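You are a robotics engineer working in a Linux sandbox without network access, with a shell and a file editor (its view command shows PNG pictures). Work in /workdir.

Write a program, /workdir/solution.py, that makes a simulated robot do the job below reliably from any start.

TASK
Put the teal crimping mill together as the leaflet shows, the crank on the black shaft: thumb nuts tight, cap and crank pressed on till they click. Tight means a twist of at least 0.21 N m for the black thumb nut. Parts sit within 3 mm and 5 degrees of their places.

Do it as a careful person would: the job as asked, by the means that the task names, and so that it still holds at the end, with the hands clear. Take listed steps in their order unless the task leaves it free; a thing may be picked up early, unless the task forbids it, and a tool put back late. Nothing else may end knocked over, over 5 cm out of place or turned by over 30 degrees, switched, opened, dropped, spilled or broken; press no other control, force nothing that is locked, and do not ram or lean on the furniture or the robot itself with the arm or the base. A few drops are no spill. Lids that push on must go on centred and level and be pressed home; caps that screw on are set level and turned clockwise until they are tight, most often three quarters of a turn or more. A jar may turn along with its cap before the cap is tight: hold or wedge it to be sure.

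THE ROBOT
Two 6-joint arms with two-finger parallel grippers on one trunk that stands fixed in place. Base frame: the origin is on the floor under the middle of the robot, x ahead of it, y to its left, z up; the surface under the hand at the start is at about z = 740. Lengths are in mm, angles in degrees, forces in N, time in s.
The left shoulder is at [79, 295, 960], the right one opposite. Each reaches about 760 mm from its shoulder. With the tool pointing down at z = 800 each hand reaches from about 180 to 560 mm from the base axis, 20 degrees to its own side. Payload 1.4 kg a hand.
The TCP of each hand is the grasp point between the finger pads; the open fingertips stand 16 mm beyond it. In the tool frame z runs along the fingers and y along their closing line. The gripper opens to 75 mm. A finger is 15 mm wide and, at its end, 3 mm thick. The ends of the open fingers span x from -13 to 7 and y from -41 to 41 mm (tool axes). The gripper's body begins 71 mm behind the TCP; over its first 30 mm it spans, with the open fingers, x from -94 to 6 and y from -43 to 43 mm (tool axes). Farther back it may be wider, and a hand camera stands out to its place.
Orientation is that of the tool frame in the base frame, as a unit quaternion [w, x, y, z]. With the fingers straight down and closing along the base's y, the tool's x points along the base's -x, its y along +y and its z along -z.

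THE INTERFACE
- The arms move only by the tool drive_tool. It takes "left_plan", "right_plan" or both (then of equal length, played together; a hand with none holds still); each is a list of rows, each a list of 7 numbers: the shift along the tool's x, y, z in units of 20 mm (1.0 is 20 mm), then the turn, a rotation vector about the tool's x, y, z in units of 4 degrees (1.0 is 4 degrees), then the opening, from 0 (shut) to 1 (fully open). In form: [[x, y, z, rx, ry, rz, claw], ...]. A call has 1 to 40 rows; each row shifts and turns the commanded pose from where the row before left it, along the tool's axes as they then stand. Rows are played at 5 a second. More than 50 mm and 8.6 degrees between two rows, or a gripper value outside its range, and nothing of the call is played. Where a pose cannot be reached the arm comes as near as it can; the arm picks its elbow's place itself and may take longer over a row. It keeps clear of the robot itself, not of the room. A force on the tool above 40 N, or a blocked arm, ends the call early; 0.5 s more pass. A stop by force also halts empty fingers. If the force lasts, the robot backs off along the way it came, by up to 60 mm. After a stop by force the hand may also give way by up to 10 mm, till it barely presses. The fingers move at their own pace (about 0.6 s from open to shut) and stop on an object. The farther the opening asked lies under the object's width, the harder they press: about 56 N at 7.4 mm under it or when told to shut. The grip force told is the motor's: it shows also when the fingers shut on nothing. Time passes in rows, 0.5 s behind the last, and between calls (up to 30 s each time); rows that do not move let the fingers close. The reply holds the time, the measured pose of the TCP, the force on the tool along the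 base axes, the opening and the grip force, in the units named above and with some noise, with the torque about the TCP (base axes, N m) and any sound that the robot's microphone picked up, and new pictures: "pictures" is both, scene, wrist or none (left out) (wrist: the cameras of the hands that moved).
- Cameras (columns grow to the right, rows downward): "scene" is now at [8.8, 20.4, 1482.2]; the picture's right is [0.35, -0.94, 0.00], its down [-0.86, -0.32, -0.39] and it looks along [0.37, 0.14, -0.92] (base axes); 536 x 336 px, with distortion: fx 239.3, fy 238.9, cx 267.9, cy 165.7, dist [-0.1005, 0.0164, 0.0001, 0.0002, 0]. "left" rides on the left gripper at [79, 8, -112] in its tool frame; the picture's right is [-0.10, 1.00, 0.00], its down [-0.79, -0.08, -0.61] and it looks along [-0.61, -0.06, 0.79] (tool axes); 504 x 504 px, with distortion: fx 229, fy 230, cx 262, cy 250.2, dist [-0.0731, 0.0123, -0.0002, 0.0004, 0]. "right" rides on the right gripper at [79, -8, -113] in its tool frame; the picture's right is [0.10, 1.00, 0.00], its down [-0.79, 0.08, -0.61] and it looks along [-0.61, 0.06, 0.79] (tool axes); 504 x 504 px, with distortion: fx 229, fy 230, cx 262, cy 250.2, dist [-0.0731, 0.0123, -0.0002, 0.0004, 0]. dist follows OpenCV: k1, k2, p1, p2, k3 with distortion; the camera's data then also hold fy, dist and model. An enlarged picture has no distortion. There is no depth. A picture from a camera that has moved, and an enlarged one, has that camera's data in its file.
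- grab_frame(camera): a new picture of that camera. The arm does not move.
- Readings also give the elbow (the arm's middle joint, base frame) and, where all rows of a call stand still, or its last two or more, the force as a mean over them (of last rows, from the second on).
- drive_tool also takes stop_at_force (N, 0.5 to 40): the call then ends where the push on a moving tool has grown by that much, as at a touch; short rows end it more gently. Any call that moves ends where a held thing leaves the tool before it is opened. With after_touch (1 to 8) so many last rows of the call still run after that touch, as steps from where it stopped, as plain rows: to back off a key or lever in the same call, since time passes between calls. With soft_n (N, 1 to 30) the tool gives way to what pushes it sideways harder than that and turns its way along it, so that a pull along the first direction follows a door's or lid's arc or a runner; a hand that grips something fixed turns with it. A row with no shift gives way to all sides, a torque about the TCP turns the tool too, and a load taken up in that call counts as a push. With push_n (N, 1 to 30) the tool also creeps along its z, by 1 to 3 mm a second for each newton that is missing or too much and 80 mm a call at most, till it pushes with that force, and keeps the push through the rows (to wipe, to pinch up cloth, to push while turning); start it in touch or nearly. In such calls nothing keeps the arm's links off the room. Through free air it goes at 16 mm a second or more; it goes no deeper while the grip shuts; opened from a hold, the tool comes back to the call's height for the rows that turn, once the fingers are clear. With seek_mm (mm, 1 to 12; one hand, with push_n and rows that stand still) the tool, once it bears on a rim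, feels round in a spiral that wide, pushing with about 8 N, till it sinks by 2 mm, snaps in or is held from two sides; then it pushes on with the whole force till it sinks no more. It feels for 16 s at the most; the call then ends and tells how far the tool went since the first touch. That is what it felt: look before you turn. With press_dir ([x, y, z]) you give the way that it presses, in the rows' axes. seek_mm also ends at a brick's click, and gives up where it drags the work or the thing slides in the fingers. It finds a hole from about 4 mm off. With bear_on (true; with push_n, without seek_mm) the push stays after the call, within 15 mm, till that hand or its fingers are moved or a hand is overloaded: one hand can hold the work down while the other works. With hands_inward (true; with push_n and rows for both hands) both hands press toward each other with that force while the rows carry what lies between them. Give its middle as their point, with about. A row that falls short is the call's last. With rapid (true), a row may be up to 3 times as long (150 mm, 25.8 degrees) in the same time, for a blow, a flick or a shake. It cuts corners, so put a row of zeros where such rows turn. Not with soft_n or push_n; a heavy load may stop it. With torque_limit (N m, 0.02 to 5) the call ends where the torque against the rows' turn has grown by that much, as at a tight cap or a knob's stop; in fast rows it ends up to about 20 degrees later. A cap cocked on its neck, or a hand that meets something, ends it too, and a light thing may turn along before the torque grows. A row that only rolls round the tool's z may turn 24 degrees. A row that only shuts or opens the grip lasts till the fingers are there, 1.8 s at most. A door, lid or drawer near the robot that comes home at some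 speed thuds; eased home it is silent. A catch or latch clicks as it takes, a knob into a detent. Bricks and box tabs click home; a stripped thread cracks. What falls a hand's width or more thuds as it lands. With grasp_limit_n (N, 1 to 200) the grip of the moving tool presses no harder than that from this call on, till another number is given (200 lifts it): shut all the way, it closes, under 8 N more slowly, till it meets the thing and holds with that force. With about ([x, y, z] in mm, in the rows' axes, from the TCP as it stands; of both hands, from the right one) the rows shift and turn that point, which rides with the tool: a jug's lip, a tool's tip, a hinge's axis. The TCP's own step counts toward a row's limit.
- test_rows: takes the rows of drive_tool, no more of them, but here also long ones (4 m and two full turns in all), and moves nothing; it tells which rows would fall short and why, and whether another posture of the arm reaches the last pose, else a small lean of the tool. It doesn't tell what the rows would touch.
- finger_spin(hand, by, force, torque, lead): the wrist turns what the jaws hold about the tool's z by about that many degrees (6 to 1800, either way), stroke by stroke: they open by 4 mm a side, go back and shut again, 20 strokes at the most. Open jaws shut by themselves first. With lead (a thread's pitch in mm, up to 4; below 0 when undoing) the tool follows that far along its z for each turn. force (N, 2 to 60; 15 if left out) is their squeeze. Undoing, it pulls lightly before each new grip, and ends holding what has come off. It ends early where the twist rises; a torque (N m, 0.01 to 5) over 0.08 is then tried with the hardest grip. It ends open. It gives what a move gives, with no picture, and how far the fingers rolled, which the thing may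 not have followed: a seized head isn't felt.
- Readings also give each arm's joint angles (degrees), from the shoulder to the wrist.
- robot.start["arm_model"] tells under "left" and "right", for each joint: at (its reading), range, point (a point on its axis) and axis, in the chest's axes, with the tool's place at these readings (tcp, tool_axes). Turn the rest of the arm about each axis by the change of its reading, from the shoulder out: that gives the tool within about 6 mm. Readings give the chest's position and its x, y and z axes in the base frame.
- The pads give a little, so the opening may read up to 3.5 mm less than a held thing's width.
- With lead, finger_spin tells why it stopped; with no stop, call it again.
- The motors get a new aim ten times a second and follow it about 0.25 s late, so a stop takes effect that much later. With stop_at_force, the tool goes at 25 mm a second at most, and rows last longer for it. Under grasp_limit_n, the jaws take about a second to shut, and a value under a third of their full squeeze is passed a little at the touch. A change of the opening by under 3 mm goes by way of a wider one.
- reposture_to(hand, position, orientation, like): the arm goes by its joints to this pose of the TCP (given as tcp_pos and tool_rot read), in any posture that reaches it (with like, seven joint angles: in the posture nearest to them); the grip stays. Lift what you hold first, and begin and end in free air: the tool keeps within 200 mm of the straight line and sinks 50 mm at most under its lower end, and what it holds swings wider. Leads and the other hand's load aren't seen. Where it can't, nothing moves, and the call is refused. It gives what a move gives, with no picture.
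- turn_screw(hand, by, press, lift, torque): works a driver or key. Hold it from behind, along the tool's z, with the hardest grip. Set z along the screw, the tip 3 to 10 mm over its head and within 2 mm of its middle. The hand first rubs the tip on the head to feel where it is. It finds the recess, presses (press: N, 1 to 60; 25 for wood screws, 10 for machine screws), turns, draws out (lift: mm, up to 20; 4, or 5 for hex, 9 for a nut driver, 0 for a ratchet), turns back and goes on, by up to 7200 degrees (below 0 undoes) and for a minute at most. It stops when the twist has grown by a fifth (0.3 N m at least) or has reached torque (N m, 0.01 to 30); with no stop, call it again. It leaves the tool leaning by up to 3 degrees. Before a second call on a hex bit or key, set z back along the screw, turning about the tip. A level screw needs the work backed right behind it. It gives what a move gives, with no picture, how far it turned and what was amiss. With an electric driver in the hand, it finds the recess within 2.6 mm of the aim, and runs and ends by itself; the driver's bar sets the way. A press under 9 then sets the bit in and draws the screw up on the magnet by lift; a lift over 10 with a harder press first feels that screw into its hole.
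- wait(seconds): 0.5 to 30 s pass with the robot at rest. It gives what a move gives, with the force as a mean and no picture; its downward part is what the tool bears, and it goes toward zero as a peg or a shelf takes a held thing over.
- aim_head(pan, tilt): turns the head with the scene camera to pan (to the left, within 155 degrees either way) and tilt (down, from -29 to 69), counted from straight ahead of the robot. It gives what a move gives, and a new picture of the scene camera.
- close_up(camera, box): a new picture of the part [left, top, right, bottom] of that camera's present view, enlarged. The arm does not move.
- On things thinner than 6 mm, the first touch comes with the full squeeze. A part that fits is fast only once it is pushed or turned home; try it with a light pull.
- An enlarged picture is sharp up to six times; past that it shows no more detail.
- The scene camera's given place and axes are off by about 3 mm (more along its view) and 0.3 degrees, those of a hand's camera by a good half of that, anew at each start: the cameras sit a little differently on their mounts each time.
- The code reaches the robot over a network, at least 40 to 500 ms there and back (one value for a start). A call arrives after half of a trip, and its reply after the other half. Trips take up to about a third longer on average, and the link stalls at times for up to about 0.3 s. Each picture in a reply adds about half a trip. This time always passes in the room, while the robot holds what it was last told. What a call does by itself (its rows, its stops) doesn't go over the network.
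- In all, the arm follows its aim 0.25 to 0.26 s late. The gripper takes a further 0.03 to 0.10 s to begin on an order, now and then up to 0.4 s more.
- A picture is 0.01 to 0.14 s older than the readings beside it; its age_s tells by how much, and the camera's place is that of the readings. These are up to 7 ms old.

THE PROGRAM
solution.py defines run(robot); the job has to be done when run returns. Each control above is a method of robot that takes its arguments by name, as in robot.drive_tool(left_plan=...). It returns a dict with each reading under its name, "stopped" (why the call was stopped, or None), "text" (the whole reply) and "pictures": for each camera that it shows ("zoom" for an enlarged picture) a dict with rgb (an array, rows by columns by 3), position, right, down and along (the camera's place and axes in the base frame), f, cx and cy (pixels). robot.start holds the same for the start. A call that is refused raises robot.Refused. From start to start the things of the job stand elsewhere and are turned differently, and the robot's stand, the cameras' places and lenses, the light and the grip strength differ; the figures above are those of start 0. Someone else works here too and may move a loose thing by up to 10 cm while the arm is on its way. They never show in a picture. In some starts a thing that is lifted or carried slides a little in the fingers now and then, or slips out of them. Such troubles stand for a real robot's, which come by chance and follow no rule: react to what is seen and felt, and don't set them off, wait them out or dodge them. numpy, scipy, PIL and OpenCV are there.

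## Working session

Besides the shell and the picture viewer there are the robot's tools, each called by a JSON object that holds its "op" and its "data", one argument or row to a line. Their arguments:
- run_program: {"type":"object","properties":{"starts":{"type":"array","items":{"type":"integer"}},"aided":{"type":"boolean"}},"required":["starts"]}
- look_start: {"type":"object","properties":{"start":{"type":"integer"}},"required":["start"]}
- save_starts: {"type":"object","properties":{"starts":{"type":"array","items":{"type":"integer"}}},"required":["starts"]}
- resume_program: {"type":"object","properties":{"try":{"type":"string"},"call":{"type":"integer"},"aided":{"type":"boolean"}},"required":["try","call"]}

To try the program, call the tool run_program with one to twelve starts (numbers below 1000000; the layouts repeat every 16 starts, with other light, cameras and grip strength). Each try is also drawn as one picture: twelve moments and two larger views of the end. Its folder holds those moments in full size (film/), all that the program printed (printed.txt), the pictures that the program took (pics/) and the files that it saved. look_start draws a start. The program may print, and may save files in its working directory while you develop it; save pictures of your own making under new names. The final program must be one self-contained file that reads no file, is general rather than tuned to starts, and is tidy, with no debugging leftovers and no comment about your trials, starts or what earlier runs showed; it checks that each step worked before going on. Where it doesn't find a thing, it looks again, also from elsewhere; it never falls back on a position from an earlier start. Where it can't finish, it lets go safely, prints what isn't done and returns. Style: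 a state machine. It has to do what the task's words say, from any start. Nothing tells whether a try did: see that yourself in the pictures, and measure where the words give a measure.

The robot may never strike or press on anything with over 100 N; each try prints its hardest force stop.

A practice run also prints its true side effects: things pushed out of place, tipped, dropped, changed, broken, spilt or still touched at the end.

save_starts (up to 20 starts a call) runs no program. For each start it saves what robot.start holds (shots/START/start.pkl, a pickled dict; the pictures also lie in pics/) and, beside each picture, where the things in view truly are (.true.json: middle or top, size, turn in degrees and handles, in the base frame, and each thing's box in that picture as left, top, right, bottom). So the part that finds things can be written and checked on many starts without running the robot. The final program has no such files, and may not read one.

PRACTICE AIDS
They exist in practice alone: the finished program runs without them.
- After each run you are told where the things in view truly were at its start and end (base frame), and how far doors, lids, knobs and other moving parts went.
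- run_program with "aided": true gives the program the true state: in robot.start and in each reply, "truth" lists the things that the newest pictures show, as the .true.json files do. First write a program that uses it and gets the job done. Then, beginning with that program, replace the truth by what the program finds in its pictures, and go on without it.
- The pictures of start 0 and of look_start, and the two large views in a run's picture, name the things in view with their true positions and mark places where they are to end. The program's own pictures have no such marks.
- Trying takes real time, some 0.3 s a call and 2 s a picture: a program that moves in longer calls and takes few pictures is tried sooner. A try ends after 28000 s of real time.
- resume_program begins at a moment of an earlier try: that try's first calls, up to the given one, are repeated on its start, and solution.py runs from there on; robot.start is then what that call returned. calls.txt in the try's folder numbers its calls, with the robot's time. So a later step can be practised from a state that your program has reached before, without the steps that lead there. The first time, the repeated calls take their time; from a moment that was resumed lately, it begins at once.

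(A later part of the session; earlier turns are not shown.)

```bash
cd /workdir; cat dev/src/f_arm.py
```

```text
# -------------------------------------------------------------------- hand

FULL_OPENING, TIP = 75.0, 15.0
HOUSINGS = [Block("black", (-94, -43, -101), (6, 43, -60)), Block("black", (65, -21, -130), (93, 21, -100))]


def finger_edge(z):
    """Tool x of the sloped side of a finger at this depth."""
    return np.interp(z, (-52, -40, -20, 0, TIP), (-94, -65, -41, -20, -6))


def finger_thickness(z):
    return np.interp(z, (-60, -40, -12, TIP), (25, 20, 7, 3))


def hand_points(opening):
    """Points on the fingers, the gripper's body, its motor and its camera, in the tool frame."""
    points = [(x, side * (opening / 2 + y), z) for z in (TIP, 9, 2, -6, -15, -25, -36, -48)
              for x in np.linspace(finger_edge(z), 6.5, int(2 + (6.5 - finger_edge(z)) / (8 if z > -20 else 20)))
              for y in (0, finger_thickness(z)) for side in (-1, 1)]
    half = max(43, opening / 2 + 25)
    points += [(x, y, -60) for x in np.linspace(-94, 6, 8) for y in (-half, -half / 2, 0, half / 2, half)]
    points += [(x, y, -101) for x in (-94, -44, 6) for y in (-43, 43)]
    points += [point for z in (-135, -170) for point in circle((-44, 0, z), 33, 6)[:, :3]]
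    points += [(79 + x, y, -114 + z) for x in (-14, 14) for y in (-21, 0, 21) for z in (-16, 14)]
    return np.array(points + [(25, 0, -118), (48, 0, -116)], float)


def hand_gap(points, opening):
    """Distance from points in the tool frame to the fingers, the gripper's body and the camera."""
    x, y, z = points[..., 0], np.abs(points[..., 1]) - opening / 2, points[..., 2]
    fingers = np.max([0.72 * (finger_edge(z) - x), x - 6.5, z - TIP, -y, 0.95 * (y - finger_thickness(z)), -60 - z], 0)
    return np.min([fingers, *(block.distance(points) for block in HOUSINGS)], 0)


def hand_screens(opening):
    """The fingers and the gripper's body as solids that hide things from the hand's camera."""
    fingers = [Convex([(1, 0, 0), (0, 0, 1), (0, 0, -1), (0, -side, 0), (0, side, flare), (-0.71, 0, 0.71)],
                      [7.5, end, 66, 0.3 - opening / 2, opening / 2 + thick, 16])
               for side in (-1, 1) for flare, end, thick in ((0.2, TIP + 1, 7), (0.5, 0, 1))]
    return fingers + [Block("black", (-94, -45, -130), (8, 45, -64))]


def finger_wires(opening):
    wires, z = [], 14.76
    for side in (-1, 1):
        inner, outer = side * (opening / 2 - 0.33), side * opening / 2
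        corner = (-6.1, inner, z - 1)
        wires += [Wire("black", (6.5, outer + side * 6.44, -8), (6.5, outer + side * 2.76, z - 2), (0, side, 0), 14),
                  Wire("black", (6.5, inner + side * 2, z), (6.5, inner + side * 0.3, z), (0, 0, 1), 4),
                  Wire("black", (5, inner, z), corner, (0, -side, 1), 10),
                  Wire("black", corner, (-27.3, inner, -15), (-1, 0, 1), 14)]
    return wires


class Trouble(Exception):
    """A step did not go as it should."""


class Link:
    """The robot, with its latest readings and the sounds heard since they were last cleared."""

    def __init__(self, robot):
        self.robot, self.reading, self.heard = robot, robot.start, ""

    def call(self, control, **arguments):
        try:
            reply = getattr(self.robot, control)(**arguments)
        except self.robot.Refused as refusal:
            raise Trouble(f"{control} was refused: {refusal}") from refusal
        if "left_tcp_pos" in reply:
            self.reading = reply
        self.heard += reply["text"]
        return reply

    @property
    def clicked(self):
        return "snap" in self.heard or "click" in self.heard

    def close_up(self, camera, view, points):
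        """An enlarged picture of what the camera's view shows of these points."""
        pixels = view.project(points)
        box = np.r_[np.maximum(pixels.min(0), 0), np.minimum(pixels.max(0), view.size)]
        if min(box[2:] - box[:2]) < 8:
            raise Trouble("the thing to be looked at is out of view")
        return self.call("close_up", camera=camera, box=box.tolist())["pictures"]["zoom"]


class Arm:
    """One arm. Poses are true ones; a filter learns from pictures how far the readings are off."""

    LOCAL = np.array([2.2, 2.2, 2.2, 0.4, 0.4, 0.5])
    STIFFNESS = np.radians([80, 80, 80, 8, 8, 10]) * 1000
    PLAY = np.array([0.13, 0.36, 0.24, 0.27, 0.06, 0.2])

    def __init__(self, link, name):
        start = link.robot.start
        self.link, self.name = link, name
        chest = frame(nearest_rotation(np.array(start["chest axes"]).T), start["chest position"])
        self.kin = Kinematics(start["arm_model"][name], chest)
        self.error = np.zeros(15)
        self.doubt = np.diag(np.r_[np.full(6, 2.5), np.full(3, 8.0), self.LOCAL] ** 2)
        self.mount, self.lens = np.zeros(3), start["pictures"][name]
        self.take_reading()
        self.lens_pose = inverse(self.read) @ View(self.lens).pose
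        self.aim, self.opening, self.adrift, self.reloaded = self.read, self.width, False, True
        self.sag, self.play, self.led, self.load = np.zeros(6), np.zeros(6), self.angles, np.zeros(3)
        self.part, self.grip = None, None
        self.calibrated = False

    def value(self, key):
        return np.array(self.link.reading[f"{self.name}_{key}"], float)

    def take_reading(self):
        self.read = frame(Rotation.from_quat(np.roll(self.value("tool_rot"), -1)).as_matrix(), self.value("tcp_pos"))

    @property
    def width(self):
        return float(self.value("width"))

    @property
    def angles(self):
        q, told = self.kin.solve(self.read)[0], self.value("joint angles")[Kinematics.JOINTS]
        return q if np.abs(q - told).max() < 3 else told

    @property
    def pose(self):
        return self.placed(self.angles)

    def placed(self, q):
        return nudged(shift(*self.error[6:9]) @ self.kin.forward(q + self.error[:6]), self.error[9:])

    def solve(self, poses):
        """The joint readings at which the tool truly has these poses, and the elbow and wrist points."""
        poses = shift(*-self.error[6:9] - self.error[9:12]) @ poses
        poses[..., :3, :3] = rotation(-self.error[12:]) @ poses[..., :3, :3]
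        q, elbow, knuckle = self.kin.solve(poses)
        return q - self.error[:6], elbow, knuckle

    def drift(self, before):
        """Let the local part of the error fade with the way that the joints have gone."""
        way = np.linalg.norm(self.angles - before)
        keep = math.exp(-way / 40 - 0.04 * min(way, 1))
        fade = np.r_[np.ones(9), np.full(6, keep)]
        self.error *= fade
        self.doubt = self.doubt * np.outer(fade, fade) + np.diag(np.r_[np.zeros(9), (1 - keep ** 2) * self.LOCAL ** 2])

    def rows(self, aims):
        rows, last = [], self.aim
        for aim in aims:
            step = inverse(last) @ aim
            rows.append([*(step[:3, 3] / 20), *(rotvec(step) / 4), float(np.clip(self.opening / FULL_OPENING, 0, 1))])
            last = aim
        return rows

    def drive(self, aims, **options):
        """Play commanded poses; gives why they were stopped, or None."""
        for first in range(0, len(aims), 40):
            batch, before = aims[first:first + 40], self.angles
            reply = self.link.call("drive_tool", **{self.name + "_plan": self.rows(batch)}, **options)
            self.take_reading()
            self.drift(before)
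            self.aim = batch[-1]
            if reply["stopped"] or "out of reach" in reply["text"]:
                self.aim, self.adrift = self.read, True
                return reply["stopped"] or "out of reach"
        return None

    def glide(self, knots, force=None, **options):
        """Pass through joint angles, leading each joint by its sag, its friction and the force to be put on."""
        aims, first, last = [], self.angles, self.angles
        load = np.zeros(3) if force is None else np.array(force, float)
        for index, q in enumerate(knots):
            tool, axes, points = self.kin.chain(q)
            push = self.load + (load - self.load) * min(1, (index + 1) / min(3, len(knots)))
            led = q + np.cross(axes, tool[:3, 3] - points) @ push / self.STIFFNESS
            self.play = np.clip(self.play + (led - (self.led if index or self.load.any() else last)) / 0.12, -1, 1)
            last, self.led = q, led
            aims += steps(aims[-1] if aims else self.aim, self.kin.forward(led + self.sag + self.PLAY * self.play), 45, 8.4)
        self.load, stopped = load, self.drive(aims, **options)
        if stopped:
            self.load = np.zeros(3)
            if not ("torque_limit" in options and "torque" in stopped):
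                raise Trouble(f"the {self.name} hand was stopped: {stopped}")
        elif force is None and self.adrift:
            self.aim, self.adrift = self.kin.forward(self.angles + self.sag + self.PLAY * self.play), False
        elif force is None:
            self.sag += (last - self.angles) * (1 if self.reloaded or np.abs(last - first).max() > 8 else 0.6)
            self.reloaded = False
        return not stopped

    def line(self, *poses, pace=8.0, force=None, **options):
        """Move along straight lines through poses, by pace millimetres a row; without a force, in free air."""
        way = [self.pose]
        for pose in poses:
            way += steps(way[-1], pose, pace, min(7.6, pace))
        knots = self.solve(np.array(way[1:]))[0]
        if self.kin.margin(knots).min() < -3:
            raise Trouble(f"the {self.name} arm does not reach there")
        return self.glide(knots, force, **options)

    def settle(self, pose, within=1.5, tries=2, give=4.0):
        """Move to a pose in free air and work off what the soft joints leave over."""
        for _ in range(tries):
            miss, sag = difference(pose, self.pose), self.sag.copy()
            if np.linalg.norm(miss) > within:
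                self.line(pose)
                if difference(pose, self.pose) @ unit(miss) > max(give, 0.7 * np.linalg.norm(miss)):
                    self.sag = sag
                    raise Trouble(f"something holds up the {self.name} hand")

    def allows(self, pose):
        """Whether the robot lets the tool come down to this pose, with a little to spare toward its trunk."""
        knots = self.solve(np.array([pose @ shift(z=-30), shift(-3, 0, -3) @ pose]))[0]
        aims = [self.kin.forward(q + self.sag) for q in (*np.linspace(self.angles, knots[0], 18)[1:], knots[1])]
        return f"{len(aims)} (row" not in self.link.call("test_rows", **{self.name + "_plan": self.rows(aims)})["text"]

    def set_opening(self, opening, **options):
        self.opening = opening
        if self.drive([self.aim], **options):
            self.drive([self.aim], **options)

    def open_to(self, opening):
        """Open the fingers, and farther if they still bear on something."""
        self.set_opening(opening)
        if self.width > opening + 1.2:
            self.set_opening(self.width + 6)

    def view(self, picture):
        """A hand picture with the camera where it truly is."""
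        view = View(picture)
        self.read = view.pose @ inverse(self.lens_pose)
        return self.attach(view)

    @property
    def camera(self):
        return shift(*-self.mount) @ self.lens_pose

    def attach(self, view):
        view.pose, view.screens = self.pose @ self.camera, [(hand_screens(self.width), self.pose)]
        return view

    def look(self, centre=None, radius=0.0):
        """A new picture, enlarged to the ball of this radius where a centre is given."""
        if centre is None:
            return self.view(self.link.call("grab_frame", camera=self.name)["pictures"][self.name])
        lens = View(self.lens)
        lens.pose = self.pose @ self.camera
        ball = centre + radius * np.r_[lens.pose[:3, :2].T, -lens.pose[:3, :2].T]
        return self.view(self.link.close_up(self.name, lens, ball))

    def sway(self, point):
        """How the error terms move the things that the camera sees at this point."""
        tool, axes, points = self.kin.chain(self.angles + self.error[:6])
        motion = np.c_[np.r_[np.radians(np.cross(axes, tool[:3, 3] - points)).T, axes.T], np.eye(6, 3), np.eye(6)]
        motion[:3] += np.radians(np.cross(motion[3:].T, point - tool[:3, 3])).T
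        return -motion

    def prior(self, pose, own):
        """Prior for seeing a body whose pose has the prior own."""
        sway = self.sway(pose[:3, 3])
        return np.linalg.cholesky(sway @ self.doubt @ sway.T + own @ own.T)

    def learn(self, views, fit, pose, own):
        """Share out a fit's offset between the hand's error and the body's pose; gives the body's pose."""
        sway, before = self.sway(pose[:3, 3]), self.pose
        both = sway @ self.doubt @ sway.T + own @ own.T
        share = np.linalg.solve(both, difference(fit.pose, pose))
        cross = self.doubt @ sway.T
        self.error += cross @ share
        self.doubt -= cross @ fit.information @ np.linalg.solve(np.eye(6) + both @ fit.information, cross.T)
        self.doubt = (self.doubt + self.doubt.T) / 2
        pose = nudged(pose, own @ own.T @ share)
        correction = pose @ inverse(fit.pose)
        self.error[9:] += difference(correction @ before, self.pose)
        for view in views:
            view.pose = correction @ view.pose
            view.screens = [(solids, correction @ place) for solids, place in view.screens]
        return pose

    def fit_fingers(self):
        """Find where the camera sits on the hand from the outline of the open fingers."""
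        view, tool = self.look(apply(self.pose, (0, 0, 8)), self.width / 2 + 14), self.pose
        view.screens = []
        fit = align([view], finger_wires(self.width), tool, spread(1.7, 1.7, 1.7, 0.1, 0.1, 0.1), tries=600)
        if fit.support > 0.6:
            self.mount += apply(inverse(tool), fit.pose[:3, 3])
        return fit.support > 0.6
```

```bash
cd /workdir; cat dev/src/g_plan.py
```

```text
# ---------------------------------------------------------------- planning

APPROACH, NARROW, LOOSE, RELEASE, STANDOFF = 16.0, 7.0, 10.0, 6.0, 32.0
UPRIGHT_WRIST, TIPPED = 12.0, 12.0


class Room:
    """What the hands have to keep clear of."""

    CELL, CORNER, SIZE = 4.0, np.array([140.0, -660.0]), (170, 330)
    LOW, TALL = 27.0, 170.0

    def __init__(self, parts):
        self.parts, self.mill = parts, Part(MILL)
        self.low = self.tall = self.open = self.holders = None
        self.shunned = []

    def bodies(self, *skip):
        return [part.body for part in (self.mill, *self.parts) if part.pose is not None and part not in skip]

    def chart(self, survey):
        """Map what stands on the bench besides the parts: their wooden holders are low, the rest counts as tall."""
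        if self.holders is None:
            self.holders = [part.middle for part in self.parts if part.kind in (BLACK, BRIDGE) and part.seen]
        cells = np.stack(np.meshgrid(*map(np.arange, self.SIZE), indexing="ij"), -1) * self.CELL + self.CORNER
        pixels = survey.view.project(np.dstack([cells, np.full(self.SIZE, BENCH)])).astype(np.float32)
        known = survey.covered(self.bodies(), 7)
        things = (survey.bare == 0) & ~known & ~survey.view.masked
        wood = things & (paint_map(survey.rgb, "wood") > 0.5)
        wood = cv2.morphologyEx(np.uint8(wood), cv2.MORPH_OPEN, disc(3))
        holders = cv2.dilate(cv2.morphologyEx(wood, cv2.MORPH_OPEN, disc(12)), disc(5)) > 0
        tall = cv2.morphologyEx(np.uint8(things & ~holders), cv2.MORPH_OPEN, disc(14))
        bare, wood, tall = (cv2.remap(np.uint8(mask), pixels, None, cv2.INTER_NEAREST, borderMode=mode)
                            for mask, mode in ((survey.bare, cv2.BORDER_CONSTANT), (wood, cv2.BORDER_CONSTANT),
                                               (tall, cv2.BORDER_REPLICATE)))
        front = np.flatnonzero(bare.any(1))[0] + 3
        wood[:front] = tall[:front] = 0
        near = np.any([np.linalg.norm(cells - spot[:2], axis=-1) < 150 for spot in self.holders] or [wood], 0)
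        tall |= cv2.morphologyEx(wood, cv2.MORPH_OPEN, disc(2)) & ~near
        self.low, self.tall, self.open = (
            self.CELL * (cv2.distanceTransform(1 - mask, cv2.DIST_L2, 3) - cv2.distanceTransform(mask, cv2.DIST_L2, 3))
            for mask in (wood, tall, 1 - bare))

    def lookup(self, chart, points):
        index = np.clip(np.rint((points[..., :2] - self.CORNER) / self.CELL).astype(int), 0, np.array(self.SIZE) - 1)
        return chart[index[..., 0], index[..., 1]]

    def clutter_gap(self, points):
        height = points[..., 2] - BENCH
        return np.minimum(np.maximum(self.lookup(self.low, points), height - self.LOW),
                          np.maximum(self.lookup(self.tall, points) + 0.2 * height, height - self.TALL))

    @staticmethod
    def trunk_gap(points):
        """Distance to the bar that carries the arms, less the room that the robot keeps round it."""
        return np.hypot(np.maximum(points[..., 0] - 150, 0), np.maximum(points[..., 2] - 845, 0)) - 15

    def gap(self, points, skip):
        """Distance from points to the bench, the mill and the parts."""
        gap = points[..., 2] - BENCH
        for solids, pose in self.bodies(*skip):
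            near = np.linalg.norm(points - pose[:3, 3], axis=-1) < (75 if solids in SMALL else 170)
            if near.any():
                gap[near] = np.minimum(gap[near], body_gap(solids, apply(inverse(pose), points[near])))
        return gap

    def resting_poses(self, kind, rests, eye, point, skip):
        """The poses in which a part may rest on the bench or the mill, with its mark in line with an eye and a point."""
        poses, tests = [], []
        for floor in (BENCH, BENCH + BASE_TOP, BENCH + BRIDGE_TOP):
            for pose in [shift(z=floor) @ turn(z=yaw) @ rest for rest in rests for yaw in kind.yaws(rest, 20)]:
                mark = apply(pose, kind.mark)
                poses.append(shift(*(in_line(eye, point, mark[2]) - mark)) @ pose)
                middle = apply(poses[-1], kind.middle)
                tests.append([middle, (*middle[:2], floor)])
        gaps = self.gap(np.array(tests), skip)
        return [pose for pose, (free, afloat) in zip(poses, gaps) if free > 1 and afloat < 3]

    def measure(self, arm, poses, opening, skip, load=()):
        """For tool poses: the gaps left to things and to clutter, and how far from the fingertips each gap lies."""
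        _, elbow, knuckle = arm.solve(poses)
        points = np.vstack([hand_points(opening), *load])
        spots = np.einsum("nij,kj->nki", poses[:, :3, :3], points) + poses[:, None, :3, 3]
        limb = np.nan_to_num(np.stack([knuckle + (elbow - knuckle) * k for k in (0, 0.25, 0.5)], 1))
        spots, girth = np.concatenate([spots, limb], 1), np.r_[np.zeros(len(points)), 36, 32, 32]
        lever = np.tile(np.r_[np.hypot(points[:, 0], points[:, 2] - TIP), 200, 200, 200], (len(poses), 1))
        gap = np.minimum(self.gap(spots, skip), self.trunk_gap(spots - (arm.pose - arm.read)[:3, 3])) - girth
        balls = np.vstack([np.c_[apply(part.pose, part.kind.balls[:, :3]), part.kind.balls[:, 3]]
                           for part in (self.mill, *self.parts) if part.pose is not None and part not in skip])
        local = np.einsum("nji,nkj->nki", poses[:, :3, :3], balls[:, :3] - poses[:, None, :3, 3])
        return (np.c_[gap, hand_gap(local, opening) - balls[:, 3]], self.clutter_gap(spots) - girth,
                np.c_[lever, np.minimum(np.hypot(local[..., 0], local[..., 2] - TIP), 200)])

    def cost(self, arm, poses, opening, skip):
        """How awkward each tool pose is; infinite where it is out of reach or touches something."""
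        cost, margin = np.full(len(poses), np.inf), arm.kin.margin(arm.solve(poses)[0])
        reached = margin > 3
        if reached.any():
            gap, clutter, lever = self.measure(arm, poses[reached], opening, skip)
            slack = ((gap - 0.7 - 0.04 * lever) / (3 + 0.1 * lever)).min(1)
            lever = lever[:, :clutter.shape[1]]
            clutter = np.maximum(1 - (clutter - 0.7 - 0.04 * lever) / (3 + 0.1 * lever), 0) * (0.3 + lever / 100)
            cost[reached] = (2 * ramp(margin[reached], 14, 3) ** 2 + np.where(slack < 0, np.inf, ramp(slack, 1, 0) ** 2)
                             + clutter.max(1) + 3 * clutter.mean(1))
        for name, pose, weight in self.shunned:
            turned = np.linalg.norm(poses[:, :3, :3] - pose[:3, :3], axis=(1, 2)) * 40
            apart = np.hypot(np.linalg.norm(poses[:, :3, 3] - pose[:3, 3], axis=1), turned)
            cost += weight * ramp(apart, 40, 10) * (name == arm.name)
        return cost

    def blindness(self, arm, tools, aims, skip):
        """For each tool pose, the cost of things that stand between the camera and the origin of an aim."""
        eyes, spots = (tools @ arm.lens_pose)[:, None, :3, 3], aims[:, None, :3, 3]
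        return 3 * ramp(self.gap(spots + unit(eyes - spots) * np.arange(28, 130, 8)[:, None], skip).min(1), 8, 0)

    def free_places(self, part):
        """Poses in which a part may be put down on the open bench."""
        kind, spots, places = part.kind, [], []
        grid = np.array([(x, y, BENCH + 14) for x in range(230, 520, 12) for y in range(-300, 301, 12)], float)
        merit = np.minimum(self.lookup(self.open, grid), kind.size + 45) - np.linalg.norm(grid[:, :2] - (300, 0), axis=1) / 12
        for spot in grid[np.argsort(-merit)]:
            if len(spots) < 4 and all(np.linalg.norm(spot - other) > 90 for other in spots):
                poses = [shift(*spot[:2], BENCH) @ turn(z=yaw) @ rest for rest in kind.stages for yaw in kind.yaws(rest, 30)]
                prints = [apply(pose, kind.points) * (1, 1, 0) + spot[2] * UP for pose in poses]
                free = [pose for pose, points in zip(poses, prints)
                        if min(self.lookup(self.open, points).min(), self.gap(points, [part]).min()) > 11]
                spots += [spot] * bool(free)
                places += free
        return places

    def route(self, arm, goal):
        """Joint angles along a free way for the hand and what it holds, or None."""
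        ends = np.array([arm.pose, goal])
        load = [apply(arm.grip, arm.part.kind.points[::4])] if arm.part else []

        def gaps(poses):
            gap, clutter, _ = self.measure(arm, poses, max(arm.width, arm.opening), [arm.part], load)
            return np.minimum(gap.min(1), clutter.min(1) + 5)

        def spare(a, b):
            poses = np.array([arm.placed(q) for q in between(a, b, 4)])
            from_ends = np.linalg.norm(poses[:, None, :3, 3] - ends[:, :3, 3], axis=-1)
            return (gaps(poses) - np.minimum((end_gaps - 3 + 0.12 * from_ends).min(1), 22)).min()

        end_gaps, knots, exits = gaps(ends), arm.solve(ends)[0], []
        if np.isnan(knots).any():
            return None
        for end, knot in zip(ends, knots):
            inward = unit(arm.kin.base[:2] - end[:2, 3])
            vias = np.array([shift(*back, rise) @ end for rise in (0, 40, 80, 130, 190)
                             for back in ((0, 0), 70 * inward, (-70, 0), 150 * inward)])
            vias = np.clip(arm.solve(vias)[0], arm.kin.low + 2, arm.kin.high - 2)
            exits.append([(q, spare(knot, q)) for q in vias if arm.kin.margin(q) > 0])
        pairs = [(np.abs(np.diff([knots[0], a, b, knots[1]], axis=0))[:, :4].max(1).sum() - 30 * min(c, d, 0), a, b,
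                  min(c, d)) for a, c in exits[0] for b, d in exits[1]]
        best, way = -6, None
        for _, a, b, outer in sorted(pairs, key=lambda pair: pair[0])[:150]:
            least = min(outer, spare(a, b)) if outer > best else outer
            if least > best:
                best, way = least, np.vstack([between(knots[0], a, 1), between(a, b, 1), between(b, knots[1], 1)])
            if best > -1:
                break
        return way


def between(a, b, step):
    return np.linspace(a, b, int(np.abs(b - a).max() / step) + 2)[1:]


def body_gap(solids, points):
    return np.min([solid.distance(points) for solid in solids], 0)


SMALL = [kind.solids for kind in (BUSH, NUT, GEAR, CAP)]


class Grasp:
    """The tool's pose in the frame of a part, the part's width there and how much the grasp is disliked.

    A rough grasp only serves to take the part out of a tight place.
    """

    def __init__(self, pose, width, cost, rough=False):
        self.pose, self.width, self.cost, self.rough = pose, width, cost, rough


def pinch(point, lean, width, depth, floor=None, spin=0.0, cost=0.0):
    """A grasp at a point on an upright axis, depth beyond the TCP, with the fingertips kept above a floor."""
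    pose = tool_pose(point, spin, lean) @ shift(-lean / 15 if abs(lean) < 45 else 0, 0, -depth)
    if floor is not None and abs(lean) < 90:
        pose = shift(z=max(0, floor - apply(pose, [(6.5, 0, TIP), (-6, 0, TIP)])[:, 2].min())) @ pose
    return Grasp(pose, width, cost + min(abs(lean - UPRIGHT_WRIST) / 30, 1.5) ** 2 * 0.6)


def crosswise(point, side, lean, width, depth, floor=None, spin=0.0, cost=0.0):
    """A grasp from the side of a part, with the closing line along its z axis."""
    return Grasp(shift(*point) @ turn(x=side) @ pinch((0, 0, 0), lean, width, depth, floor, spin).pose, width, cost)


def grasps(kind):
    """The ways to hold a kind of part; those of round parts may be spun about the part's axis."""
    steep, flat, top = (12, 0, 22, 32, 44, -12, -25), (-60, -48, 60, 90, -90), kind.points[:, 2].max()
    if kind in (SILVER, BLACK):
        ways = [pinch((0, 0, top - 14), lean, 7.8, 0) for lean in steep]
        ways += [pinch((0, 0, z), lean, 28.4, 6, cost=z / 200) for lean in (*flat, 68) for z in (45, 62)]
        ways += [pinch((0, 0, 50), lean, 28.4, 11, cost=1.5) for lean in (90, -90, 70, -70, 115, -115)]
        rough = [pinch((0, 0, z), lean, width, 9) for lean in (90, -90, 60, -60, 120, -120)
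                 for z, width in ((7, 7.8), (28, 28.4), (70, 28.4), (88, 7.8), (top - 8, 7.8))]
    elif kind is BRIDGE:
        ways = [pinch((0, 0, 4), lean, 32, 7, floor, spin, cost) for lean in steep for spin in (90, -90)
                for floor, cost in ((-2.5, 0), (2, 1))]
        rough = [pinch((0, y, 4), lean, 32, 7, 1.5, spin, abs(y) / 60) for lean in (0, 25, 45, -25)
                 for spin in (90, -90) for y in (-66, -40, 40, 66)]
    elif kind is CRANK:
        ways = [pinch((x, 0, z), lean, 18, depth, spin=spin, cost=abs(lean) / 90) for x, z in ((0, 9), (44, 37))
                for lean, depth in ((60, 11.5), (75, 10.5), (90, 9.5), (-60, 11.5), (-75, 10.5), (-90, 9.5), (110, 11))
                for spin in (90, -90)]
        ways += [crosswise((x, 0, 20.5), side, lean, 5, 9, -5.5, spin, 1 + (lean / 45) ** 2)
                 for side in (90, -90) for x, spin in ((21, 180), (25, 0)) for lean in (0, 20, 35, -20)]
        ways += [pinch((0, 0, 13), lean, 18, 9, 6, 180, 1) for lean in (-20, 0, 20)]
        rough = [pinch((x, 0, z), lean, 18, 10, spin=spin) for x, z, leans in ((0, 7, (125, 150)), (44, 40, (25, 50)))
                 for lean in leans for spin in (0, 90, 180, -90)]
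    else:
        z, width, floor = {BUSH: (13, 22, 9.3), NUT: (10, 28, 3), GEAR: (11, 18, 8.5), CAP: (6, 16, 2.2)}[kind]
        ways = [pinch((0, 0, z), lean, width, 9, floor) for lean in (*steep, *flat)]
        ways += [pinch((0, 0, z), lean, width, 10, cost=0.5) for lean in (135, -135, 165)]
        if kind is BUSH:
            ways += [pinch((0, 0, z), lean, width, 9, floor + 2.7, cost=0.4) for lean in (0, 12, 32, 38, 44)]
        if kind is GEAR:
            ways += [pinch((0, 0, 3), lean, 29.5, 11, cost=0.7) for lean in (180, 155, 135, -135, 115, 90, -90)]
        rough = [crosswise((0, 0, top / 2), 90, lean, top, 11, spin=spin) for lean in (0, 30) for spin in (0, 180)]
    ways += [Grasp(way.pose, way.width, way.cost + 1, True) for way in rough]
    return [way for way in ways if all(body_gap(kind.solids, apply(way.pose, hand_points(way.width + gape))).min() > -0.3
                                       for gape in (2.5, APPROACH))]


def level_axes(tool):
    """Level directions for a tool pose: away from the hand's camera, and along the closing line."""
    ahead = unit(np.cross(tool[:3, 1], UP))
    return np.array([ahead, np.cross(UP, ahead)])


def tipped(tool, degrees):
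    """The turn that tips an upright part, held in this way, forward about the edge of its foot."""
    ahead, across = level_axes(tool)
    return shift(*7 * ahead) @ turn(*degrees * across) @ shift(*-7 * ahead)


class Reach:
    """For a part at each of some poses, each hand and each grasp: the cost, and the part's best spin for it.

    The fingers stand wider than the part by gape; a part that is being seated comes down from rise over its pose.
    """

    def __init__(self, room, arms, part, poses, ways, gape, rise=30, seating=False, spin=10):
        spins = [turn(z=degrees) for degrees in range(0, 360 if part.kind.symmetry == 0 else 1, spin)]
        stands = np.array([pose @ spun for pose in poses for spun in spins])
        self.cost = np.full((len(poses), len(arms), len(ways)), np.inf)
        self.stand = np.zeros((*self.cost.shape, 4, 4))
        for (i, arm), (j, way) in itertools.product(enumerate(arms), enumerate(ways)):
            if seating and way.rough:
                continue
            tools, opening = stands @ way.pose, way.width + gape
            cost = room.cost(arm, tools, opening, [part])
            others = [tools @ shift(z=-STANDOFF), shift(z=rise) @ tools]
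            if seating and part.kind is BUSH:
                others.append(stands @ shift(z=6) @ tipped(way.pose, TIPPED) @ way.pose)
            for other in others:
                good = np.isfinite(cost)
                cost[good] += 0.3 * room.cost(arm, other[good], opening, [part])
            good = np.isfinite(cost)
            cost[good] += room.blindness(arm, tools[good], stands[good] @ shift(*part.kind.middle), [part])
            cost = cost.reshape(len(poses), -1)
            self.cost[:, i, j] = cost.min(1)
            self.stand[:, i, j] = stands[np.arange(len(poses)) * len(spins) + cost.argmin(1)]
```

```bash
cd /workdir; sed -n 1,400p dev/src/h_job.py
```

```text
# --------------------------------------------------------------------- job

class Step:
    """One part to fit and its seat on the mill.

    Heights are counted from the seat: at slide the part first touches, below guided it can only go the right way,
    and at rest it comes to lie until it is screwed or pressed.
    """

    def __init__(self, kind, y, z, slide, guided, rest=0.0):
        self.kind, self.seat, self.slide, self.guided, self.rest = kind, shift(0, y, z), slide, guided, rest
        self.name = kind.name + (" (left)" if y > 0 else " (right)" if y < 0 else "")


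STEPS = [Step(BUSH, ROLLER_Y, BUSH_SEAT, 8, 4.5), Step(BUSH, -ROLLER_Y, BUSH_SEAT, 8, 4.5),
         Step(SILVER, ROLLER_Y, BUSH_SEAT, 18, 7), Step(BLACK, -ROLLER_Y, BUSH_SEAT, 18, 7),
         Step(BRIDGE, 0, POST_TOP, 42, 6),
         Step(NUT, POST_Y, BRIDGE_TOP, 12, 9, 7.3), Step(NUT, -POST_Y, BRIDGE_TOP, 12, 9, 7.3),
         Step(GEAR, ROLLER_Y, BRIDGE_TOP, 25, 15), Step(GEAR, -ROLLER_Y, BRIDGE_TOP, 34, 20),
         Step(CAP, ROLLER_Y, 111.5, 8.5, 5.5, 3), Step(CRANK, -ROLLER_Y, 111.7, 17.5, 11, 2)]
SEARCH_ORDER = [BRIDGE, NUT, BLACK, CRANK, BUSH, CAP, SILVER, GEAR]
HEAD_POSES = [(0, 60), (14, 54), (-14, 65)]
PROBES = [(0, 0), (0, 0), (1.2, 0), (-1.2, 0), (0, 0), (2.5, 0), (-2.5, 0)]
TWIST, DETOUR, PATIENCE = 0.38, 4.0, 10
EXACT = spread(0.05, 0.05, 0.05, 0.01, 0.01, 0.01)


class Move:
    """A planned carry of a part by one arm, from the stand at which it is grasped to the one where it is put."""

    def __init__(self, cost, part, arm, way, gape, source, target, final):
        self.cost, self.part, self.arm, self.way, self.gape = cost, part, arm, way, gape
        self.source, self.target, self.final = source, target, final


def levelled(kind, pose, stand):
    """The stand, spun like the pose where the part is round."""
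    if kind.symmetry:
        return stand
    return stand @ turn(z=rotvec(inverse(stand) @ pose)[2])


def from_above(point, width, depth, floor=None):
    """Grasps round an upright axis, from all sides."""
    return [pinch(point, lean, width, depth, floor, spin) for lean in (12, 0, 24, 36) for spin in range(0, 360, 20)]


class Crew:
    """Both arms and the cameras: getting about, and seeing where things are."""

    def __init__(self, robot):
        self.link = Link(robot)
        self.arms = [Arm(self.link, name) for name in ("left", "right")]
        self.room = Room([Part(step.kind) for step in STEPS])
        self.done, self.mirages, self.looked = [], [], False
        self.troubles, self.random = 0, np.random.default_rng(1)

    @staticmethod
    def park_pose(arm):
        return tool_pose((210, 535 * arm.kin.side, 1020), 57 * arm.kin.side, 20)

    def swing_aside(self):
        """Take both hands from where they start, high over the bench, out of the head camera's view."""
        plans = {}
        for arm in self.arms:
            step = difference(self.park_pose(arm), arm.read)
            aims = [nudged(arm.aim, step * (k + 1) / 16) for k in range(16)]
            plans[arm.name + "_plan"], arm.aim = arm.rows(aims), aims[-1]
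        self.link.call("drive_tool", **plans)
        for arm in self.arms:
            arm.take_reading()

    def park(self, but=None):
        for arm in self.arms:
            if arm is not but and np.linalg.norm((arm.pose - self.park_pose(arm))[:3, 3]) > 60:
                self.follow(arm, self.park_pose(arm))

    def travel(self, arm, goal):
        """Go to a pose by a free way; the other arm is parked first."""
        self.park(but=arm)
        self.follow(arm, goal)

    def follow(self, arm, goal):
        way = self.room.route(arm, goal)
        if way is None:
            raise Trouble(f"no free way for the {arm.name} hand")
        if arm.adrift:
            arm.line(arm.pose)
        knots, last, poses = [], arm.read, [arm.kin.forward(q) for q in way]
        for index, q in enumerate(way):
            ahead = difference(poses[min(index + 1, len(way) - 1)], last)
            pace = min(38, 12 + min(index, len(way) - index))
            if index == len(way) - 1 or np.linalg.norm(ahead[:3]) > pace or np.linalg.norm(ahead[3:]) > pace / 5.2:
                knots.append(q)
                last = poses[index]
        try:
            arm.glide(knots)
            arm.settle(goal, 4)
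        except Trouble:
            reached = int(np.argmin([np.linalg.norm(q - arm.angles) for q in knots]))
            if reached:
                arm.glide(knots[:reached][:-9:-1])
            raise

    def head_survey(self, pan, tilt):
        view = View(self.link.call("aim_head", pan=pan, tilt=tilt)["pictures"]["scene"])
        local = apply(inverse(view.pose), WORK_AREA)
        rays = local[:, :2] / local[:, 2:]
        low, size = rays.min(0), np.ptp(rays, axis=0) / (3, 2)
        edge = np.array([(a, b) for a in (-0.03, 0.5, 1.03) for b in (-0.03, 0.5, 1.03)])
        tiles = [apply(view.pose, 500 * np.c_[low + size * (edge + cell), np.ones(9)]) for cell in np.ndindex(3, 2)]
        return Survey(View(stitch([self.link.close_up("scene", view, tile) for tile in tiles])), self.room)

    def find_mill(self, survey):
        score, pose = max(survey.find(MILL, MILL.rests, []), key=lambda entry: entry[0], default=(0, None))
        if score > ALIKE:
            self.room.mill.pose = shift(*pose[:2, 3], BENCH) @ turn(z=(heading(pose[:2, 0]) + 90) % 180 - 90)

    def unseen(self):
        return [part for part in self.room.parts if not (part.seen or part.mounted)]

    def find_parts(self, survey):
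        """Check the loose parts where they were last known, and search for those that are not there."""
        for part in self.unseen():
            part.seen = part.pose is not None and survey.confirms(part)
        for kind in SEARCH_ORDER:
            missing = sorted((part for part in self.unseen() if part.kind is kind), key=lambda part: part.pose is None)
            for score, pose in survey.find(kind, kind.rests if self.looked else kind.laid_out, self.unseen()) if missing else ():
                say('      found', kind.name, round(score, 2), apply(pose, kind.middle), round(pose[2, 2], 1))
                claims = [part.middle for part in self.room.parts if part.seen or part.mounted] * 2 + self.mirages
                rivals = sum(np.linalg.norm(apply(pose, kind.middle) - spot) < 15 for spot in claims)
                if missing and score > ALIKE and rivals < 2:
                    part = missing.pop()
                    part.pose, part.seen = pose, True
                    part.glimpsed_from = survey.view.eye if self.looked or kind is CRANK else None
        self.looked = True

    def look_over(self, spot, distance, skip=()):
        """Bring an open hand to where its camera has a clear view of a spot; gives that arm."""
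        yaws, leans = np.array(list(itertools.product(range(0, 360, 30), (-25, -10, 5, 20)))).T
        tools = np.array([tool_pose(spot, *turns) @ shift(z=-distance) for turns in zip(yaws, leans)])
        costs = np.array([self.room.cost(arm, tools, FULL_OPENING, []) + np.abs(leans) / 40 + (not arm.calibrated)
                          + self.room.blindness(arm, tools, shift(*spot)[None], skip) for arm in self.arms])
        costs += 0.4 * self.troubles * self.random.random(costs.shape)
        index, choice = np.unravel_index(costs.argmin(), costs.shape)
        if not np.isfinite(costs.min()):
            return None
        arm = self.arms[index]
        if not arm.calibrated:
            self.calibrate(arm)
        arm.opening = FULL_OPENING
        self.travel(arm, tools[choice])
        return arm

    def assembly(self):
        return MILL.solids + [Moved(solid, step.seat[:3, 3]) for step, _ in self.done if step.kind is not CRANK
                              for solid in step.kind.solids]

    def sight_mill(self, arm, views, tries=1200):
        """Correct the hand's pose by pictures of the mill."""
        pose, fits = self.room.mill.pose, []
        if arm.part:
            arm.part.pose = arm.pose @ arm.grip
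        others = self.room.bodies(self.room.mill, *(part for _, part in self.done))
        for width in (1, 2.5):
            if not fits or fits[0].support < 0.38:
                prior = width * arm.prior(pose, EXACT)
                fits.append(align(views, self.assembly(), pose, prior, others, int(tries * width)))
        fit = max(fits, key=lambda fit: fit.support)
        if fit.support < 0.24 or fit.count < 40:
            raise Trouble(f"the {arm.name} hand's camera does not make out the mill")
        arm.learn(views, fit, pose, EXACT)

    def sight_grip(self, arm, views):
        """Measure how the held part sits in the fingers; a small tilt of a small part cannot be told."""
        kind, tool, views = arm.part.kind, arm.pose, [arm.attach(view) for view in views]
        pose, fits = tool @ arm.grip, []
        for sigmas in ((2.5, 0.7, 2.5, 0.2, 0.2, 0.2), (4, 0.7, 4, 1.2, 6, 1.5)):
            prior = about(np.kron(np.eye(2), tool[:3, :3]) @ spread(*sigmas), pose, apply(tool, (0, 0, 8)))
            fits.append(align(views, kind.solids, pose, prior, self.room.bodies(arm.part), 1500))
        tilted = kind.size > 30 and np.linalg.norm(difference(fits[1].pose, pose)[3:]) > 45 / kind.size
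        fit = fits[int(fits[1].support > fits[0].support + (-0.005 if tilted else 0.06))]
        if fit.support < 0.2 or arm.width < 2.5:
            raise Trouble(f"the {kind.name} is not seen in the fingers")
        arm.part.pose = fit.pose
        arm.grip = inverse(tool) @ arm.part.pose

    def sight_both(self, arm):
        """Look at the held part and at the mill."""
        kind, pose = arm.part.kind, arm.pose @ arm.grip
        spots = apply(pose, [(0, y, -4) for y in (-POST_Y, POST_Y)] if kind is BRIDGE else [(0, 0, 6)])
        views = [arm.look()]
        views.append(arm.look(min(spots, key=lambda spot: np.linalg.norm(spot - views[0].eye)), 30))
        self.sight_mill(arm, views)
        self.sight_grip(arm, views if kind.size > 30 else views[::-1])

    def sight_part(self, arm, part):
        """Look at a loose part from close by and correct its pose and the hand's."""
        kind, guesses = part.kind, [part.pose]
        view, others = arm.look(part.middle, kind.size + 22), self.room.bodies(part)
        if kind in (SILVER, BLACK) and abs(part.pose[2, 2]) < 0.5:
            guesses.append(part.pose @ shift(z=48) @ turn(y=180) @ shift(z=-48))
        own = spread(4, 4, 2.5, 2.5, 2.5, 3) if part.propped else spread(4, 4, 0.5, 0.3, 0.3, 3)
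        owns = [about(own, guess, part.middle) for guess in guesses]
        fits = [align([view], kind.solids, guess, arm.prior(guess, own), others, 2500) for guess, own in zip(guesses, owns)]
        scores = [likeness(view, kind, fit, others) for fit in fits]
        best = int(np.argmax(scores))
        say('      likeness', np.round(scores, 2).tolist())
        if scores[best] < NEAR_ALIKE:
            raise Trouble(f"the {kind.name} is not where it was")
        part.pose = arm.learn([view], fits[best], guesses[best], owns[best])

    def sight_fallen(self, arm, part):
        """Find out from close by how a part lies: in one of its rests, or propped up by something."""
        kind, others, options = part.kind, self.room.bodies(part), []
        view, toward, wide = arm.look(part.middle, kind.size + 38), unit(part.glimpsed_from - part.middle), 3 + kind.size / 10
        rests = self.room.resting_poses(kind, kind.rests, part.glimpsed_from, apply(part.pose, kind.mark), [part])
        for lift, own in ((0, spread(wide, wide, 0.5, 0.3, 0.3, 9)),
                          (8, np.c_[spread(wide, wide, 2, 7, 7, 9), np.r_[9 * toward, 0, 0, 0]])):
            guesses = [shift(*lift * toward) @ rest for rest in rests]
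            owns = [about(own, guess, apply(guess, kind.middle)) for guess in guesses]
            score, fit, index = best_fit(view, kind, guesses, list(map(arm.prior, guesses, owns)), others, 5, 900)
            if score > NEAR_ALIKE:
                options.append((score - bool(lift) * (0.06 - 0.015 * self.troubles), bool(lift), fit, guesses[index], owns[index]))
            say('      fallen', lift, round(score, 2), *((apply(fit.pose, kind.middle), fit.pose[2, :3]) if fit else ()))
        if not options:
            self.mirages.append(part.middle)
            part.pose = None
            raise Trouble(f"the {kind.name} is not where it seemed to be")
        _, part.propped, fit, guess, own = max(options, key=lambda option: option[0])
        pose = arm.learn([view], fit, guess, own)
        part.pose, part.glimpsed_from = shift(z=max(0, BENCH - kind.lowest(pose))) @ pose, None

    def sight_mounted(self, arm, part):
        """Look at a part on the mill and correct its height, and the way it points."""
        kind = part.kind
        views = [arm.look(), arm.look(part.middle, kind.size + 14)]
        self.sight_mill(arm, views)
        prior = spread(0.6, 0.6, 3, 30 / kind.size / 2, 30 / kind.size / 2, 8 if kind is CRANK else 0.5)
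        fit = align(views[::-1], kind.solids, part.pose, prior, self.room.bodies(part), 1500)
        if fit.support < 0.22:
            return False
        spin = rotvec(inverse(part.pose) @ fit.pose)[2] if kind is CRANK else 0
        part.pose = shift(z=fit.pose[2, 3] - part.pose[2, 3]) @ part.pose @ turn(z=spin)
        return True

    def calibrate(self, arm):
        """Learn the arm's errors from its fingers and from two views of the mill."""
        mill = self.room.mill.pose
        bearing = heading(mill[:2, 3] - arm.kin.base[:2])
        arm.opening, fingers = FULL_OPENING, False
        for yaw, tilt, back, height in ((bearing * 0.3, 10, 85, 190), (bearing * 1.3, 25, 40, 150)):
            spot = mill[:3, 3] + turn(z=bearing)[:3, :3] @ (-back, 0, height + 30 * (len(self.done) > 3))
            while arm.kin.margin(arm.solve(tool_pose(spot, yaw, tilt))[0]) < 8:
                spot -= turn(z=bearing)[:3, :3] @ (10, 0, 0)
            self.travel(arm, tool_pose(spot, yaw, tilt))
            fingers = fingers or arm.fit_fingers()
            self.sight_mill(arm, [arm.look()], 5000)
        arm.calibrated = True


class Job(Crew):
    """The state machine; each state returns the next one, and a Trouble leads to recover."""

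    def __init__(self, robot):
        super().__init__(robot)
        self.ways = {kind: grasps(kind) for kind in SEARCH_ORDER}
        self.todo, self.move = list(STEPS), None
        self.secured, self.pressed, self.drag = False, False, 0.0

    @property
    def step(self):
        return self.todo[0]

    @property
    def seat(self):
        return self.room.mill.pose @ self.step.seat

    # ---- choosing

    def seats(self):
        """The poses in which the part of this step may go on, and what each costs."""
        if self.step.kind is CRANK:
            yaws = np.arange(-180, 180, 15)
            return [self.seat @ turn(z=yaw - 90) for yaw in yaws], np.minimum(np.abs(yaws), 1 + np.abs(yaws) / 180)
        yaws = (0, 180) if self.step.kind is BRIDGE else (0,)
        return [self.seat @ turn(z=yaw) for yaw in yaws], np.zeros(len(yaws))

    def best_move(self, part, held=None):
        """The cheapest carry toward the seat; where a new grip is needed, it ends on the bench."""
        kind, ways, (seats, extra) = part.kind, self.ways[part.kind], self.seats()
        dislike = np.array([way.cost for way in ways])
        goal = Reach(self.room, self.arms, part, seats, ways, RELEASE / 2, self.step.slide + 8, True)
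        roomy, tight = (Reach(self.room, self.arms, part, [kind.squared(part.pose)], ways, gape) for gape in (APPROACH, NARROW))
        stands, onward = goal.stand, goal.cost + extra[:, None, None]
        first = np.minimum(roomy.cost[0], tight.cost[0] + 2) + dislike
        if held:
            first = np.full(first.shape, np.inf)
            first[self.arms.index(held.arm), ways.index(held.way)] = 0
        places = self.room.free_places(part) if held or (first + onward).min() > DETOUR + 1 else []
        if places:
            stage = Reach(self.room, self.arms, part, places, ways, APPROACH, spin=30)
            stands = np.concatenate([stands, stage.stand])
            for _ in range(3):
                rest = np.minimum((stage.cost + dislike + onward.min(0)).min((1, 2)), 100 if held else np.inf)
                onward = np.concatenate([onward[:len(seats)], stage.cost + DETOUR + rest[:, None, None]])
        if held:
            onward[:len(seats)] = np.inf
        cost = first + onward
        k, i, j = np.unravel_index(cost.argmin(), cost.shape)
        source, gape = (roomy, APPROACH) if roomy.cost[0, i, j] <= tight.cost[0, i, j] + 2 else (tight, NARROW)
        return Move(cost[k, i, j], part, self.arms[i], ways[j], gape, source.stand[0, i, j], stands[k, i, j], k < len(seats))

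    def reach_over(self, ways, turns=(0,)):
        """Bring a hand over the mounted part so that it can follow it through the turns; gives the grasp, or None."""
        part, options = self.move.part, []
        for arm in self.arms:
            for way in ways:
                tools = np.array([part.pose @ turn(z=spin) @ way.pose for spin in turns])
                tools = np.concatenate([tools[:1] @ shift(z=-STANDOFF), tools])
                costs = self.room.cost(arm, tools, way.width + LOOSE, [part])
                own = body_gap(part.kind.solids, apply(way.pose, hand_points(way.width + LOOSE))).min()
                cost = costs.mean() + costs.max() + way.cost + 0.3 * (arm is not self.move.arm) + ramp(own, 2, 0) * 9
                options.append((cost + 0.5 * self.troubles * self.random.random(), arm, way))
        cost, arm, way = min(options, key=lambda option: option[0])
        if not np.isfinite(cost):
            return None
        if not arm.calibrated:
            self.calibrate(arm)
        self.move.arm, self.move.way, arm.opening = arm, way, way.width + LOOSE
        self.travel(arm, part.pose @ way.pose @ shift(z=-STANDOFF))
        arm.settle(part.pose @ way.pose @ shift(z=-STANDOFF))
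        self.check_mounted()
        return way

    def close_in(self):
        """Go from over the mounted part into the chosen grasp."""
        arm, tool = self.move.arm, self.move.part.pose @ self.move.way.pose
        arm.settle(tool @ shift(z=-16))
        self.sight_mill(arm, [arm.look()])
        arm.line(tool, pace=4)

    def check_mounted(self):
        move = self.move
        if not self.sight_mounted(move.arm, move.part):
            move.part.mounted, move.part.pose = False, None
            raise Trouble(f"the {move.part.kind.name} is not seen on its seat")
        say('      height', round(move.part.pose[2, 3] - self.seat[2, 3], 1), round(heading(move.part.pose[:2, 0])))

    def back_off(self, arm):
        arm.line(arm.pose @ shift(z=-STANDOFF), pace=5)

    # ---- states: finding and fetching

    def start(self):
        self.swing_aside()
        return self.survey

    def survey(self):
        """Look over the bench; a part that is not seen still counts as being in the way where it last was."""
        self.park()
        surveys = []
        for part in self.room.parts:
            part.seen = False
        for pan, tilt in HEAD_POSES:
            if not surveys or self.unseen():
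                surveys.append(self.head_survey(pan, tilt))
                if self.room.mill.pose is None:
                    self.find_mill(surveys[-1])
                self.find_parts(surveys[-1])
        if self.room.mill.pose is None:
            raise Trouble("the base is not seen")
        self.room.chart(surveys[0])
        return self.plan

    def loose(self):
        """The parts that would do for this step."""
        return [part for part in self.room.parts if part.kind is self.step.kind and not part.mounted]

    def search(self):
        """Look with a hand's camera round the mill and behind the holders, where the head's may not see."""
        spots = apply(self.room.mill.pose, [(55, 0, 20), (-45, 0, 20), (10, 115, 10), (10, -115, 10)])
        for spot in [*spots, *((x + 60, y, BENCH + 10) for x, y, _ in self.room.holders)]:
            arm = self.look_over(spot, 130)
            if arm:
                self.find_parts(Survey(arm.look(spot, 140), self.room))
            if all(part.pose is not None for part in self.loose()):
                return self.plan
        raise Trouble(f"a {self.step.kind.name} is not found")

    def examine(self):
        part = next(part for part in self.loose() if part.glimpsed_from is not None)
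        arm = self.look_over(part.middle, 45 + part.kind.size / 2, [part])
        if not arm:
            self.mirages.append(part.middle)
            part.pose = None
            raise Trouble(f"no hand gets near the {part.kind.name}")
        self.sight_fallen(arm, part)
        return self.plan
```

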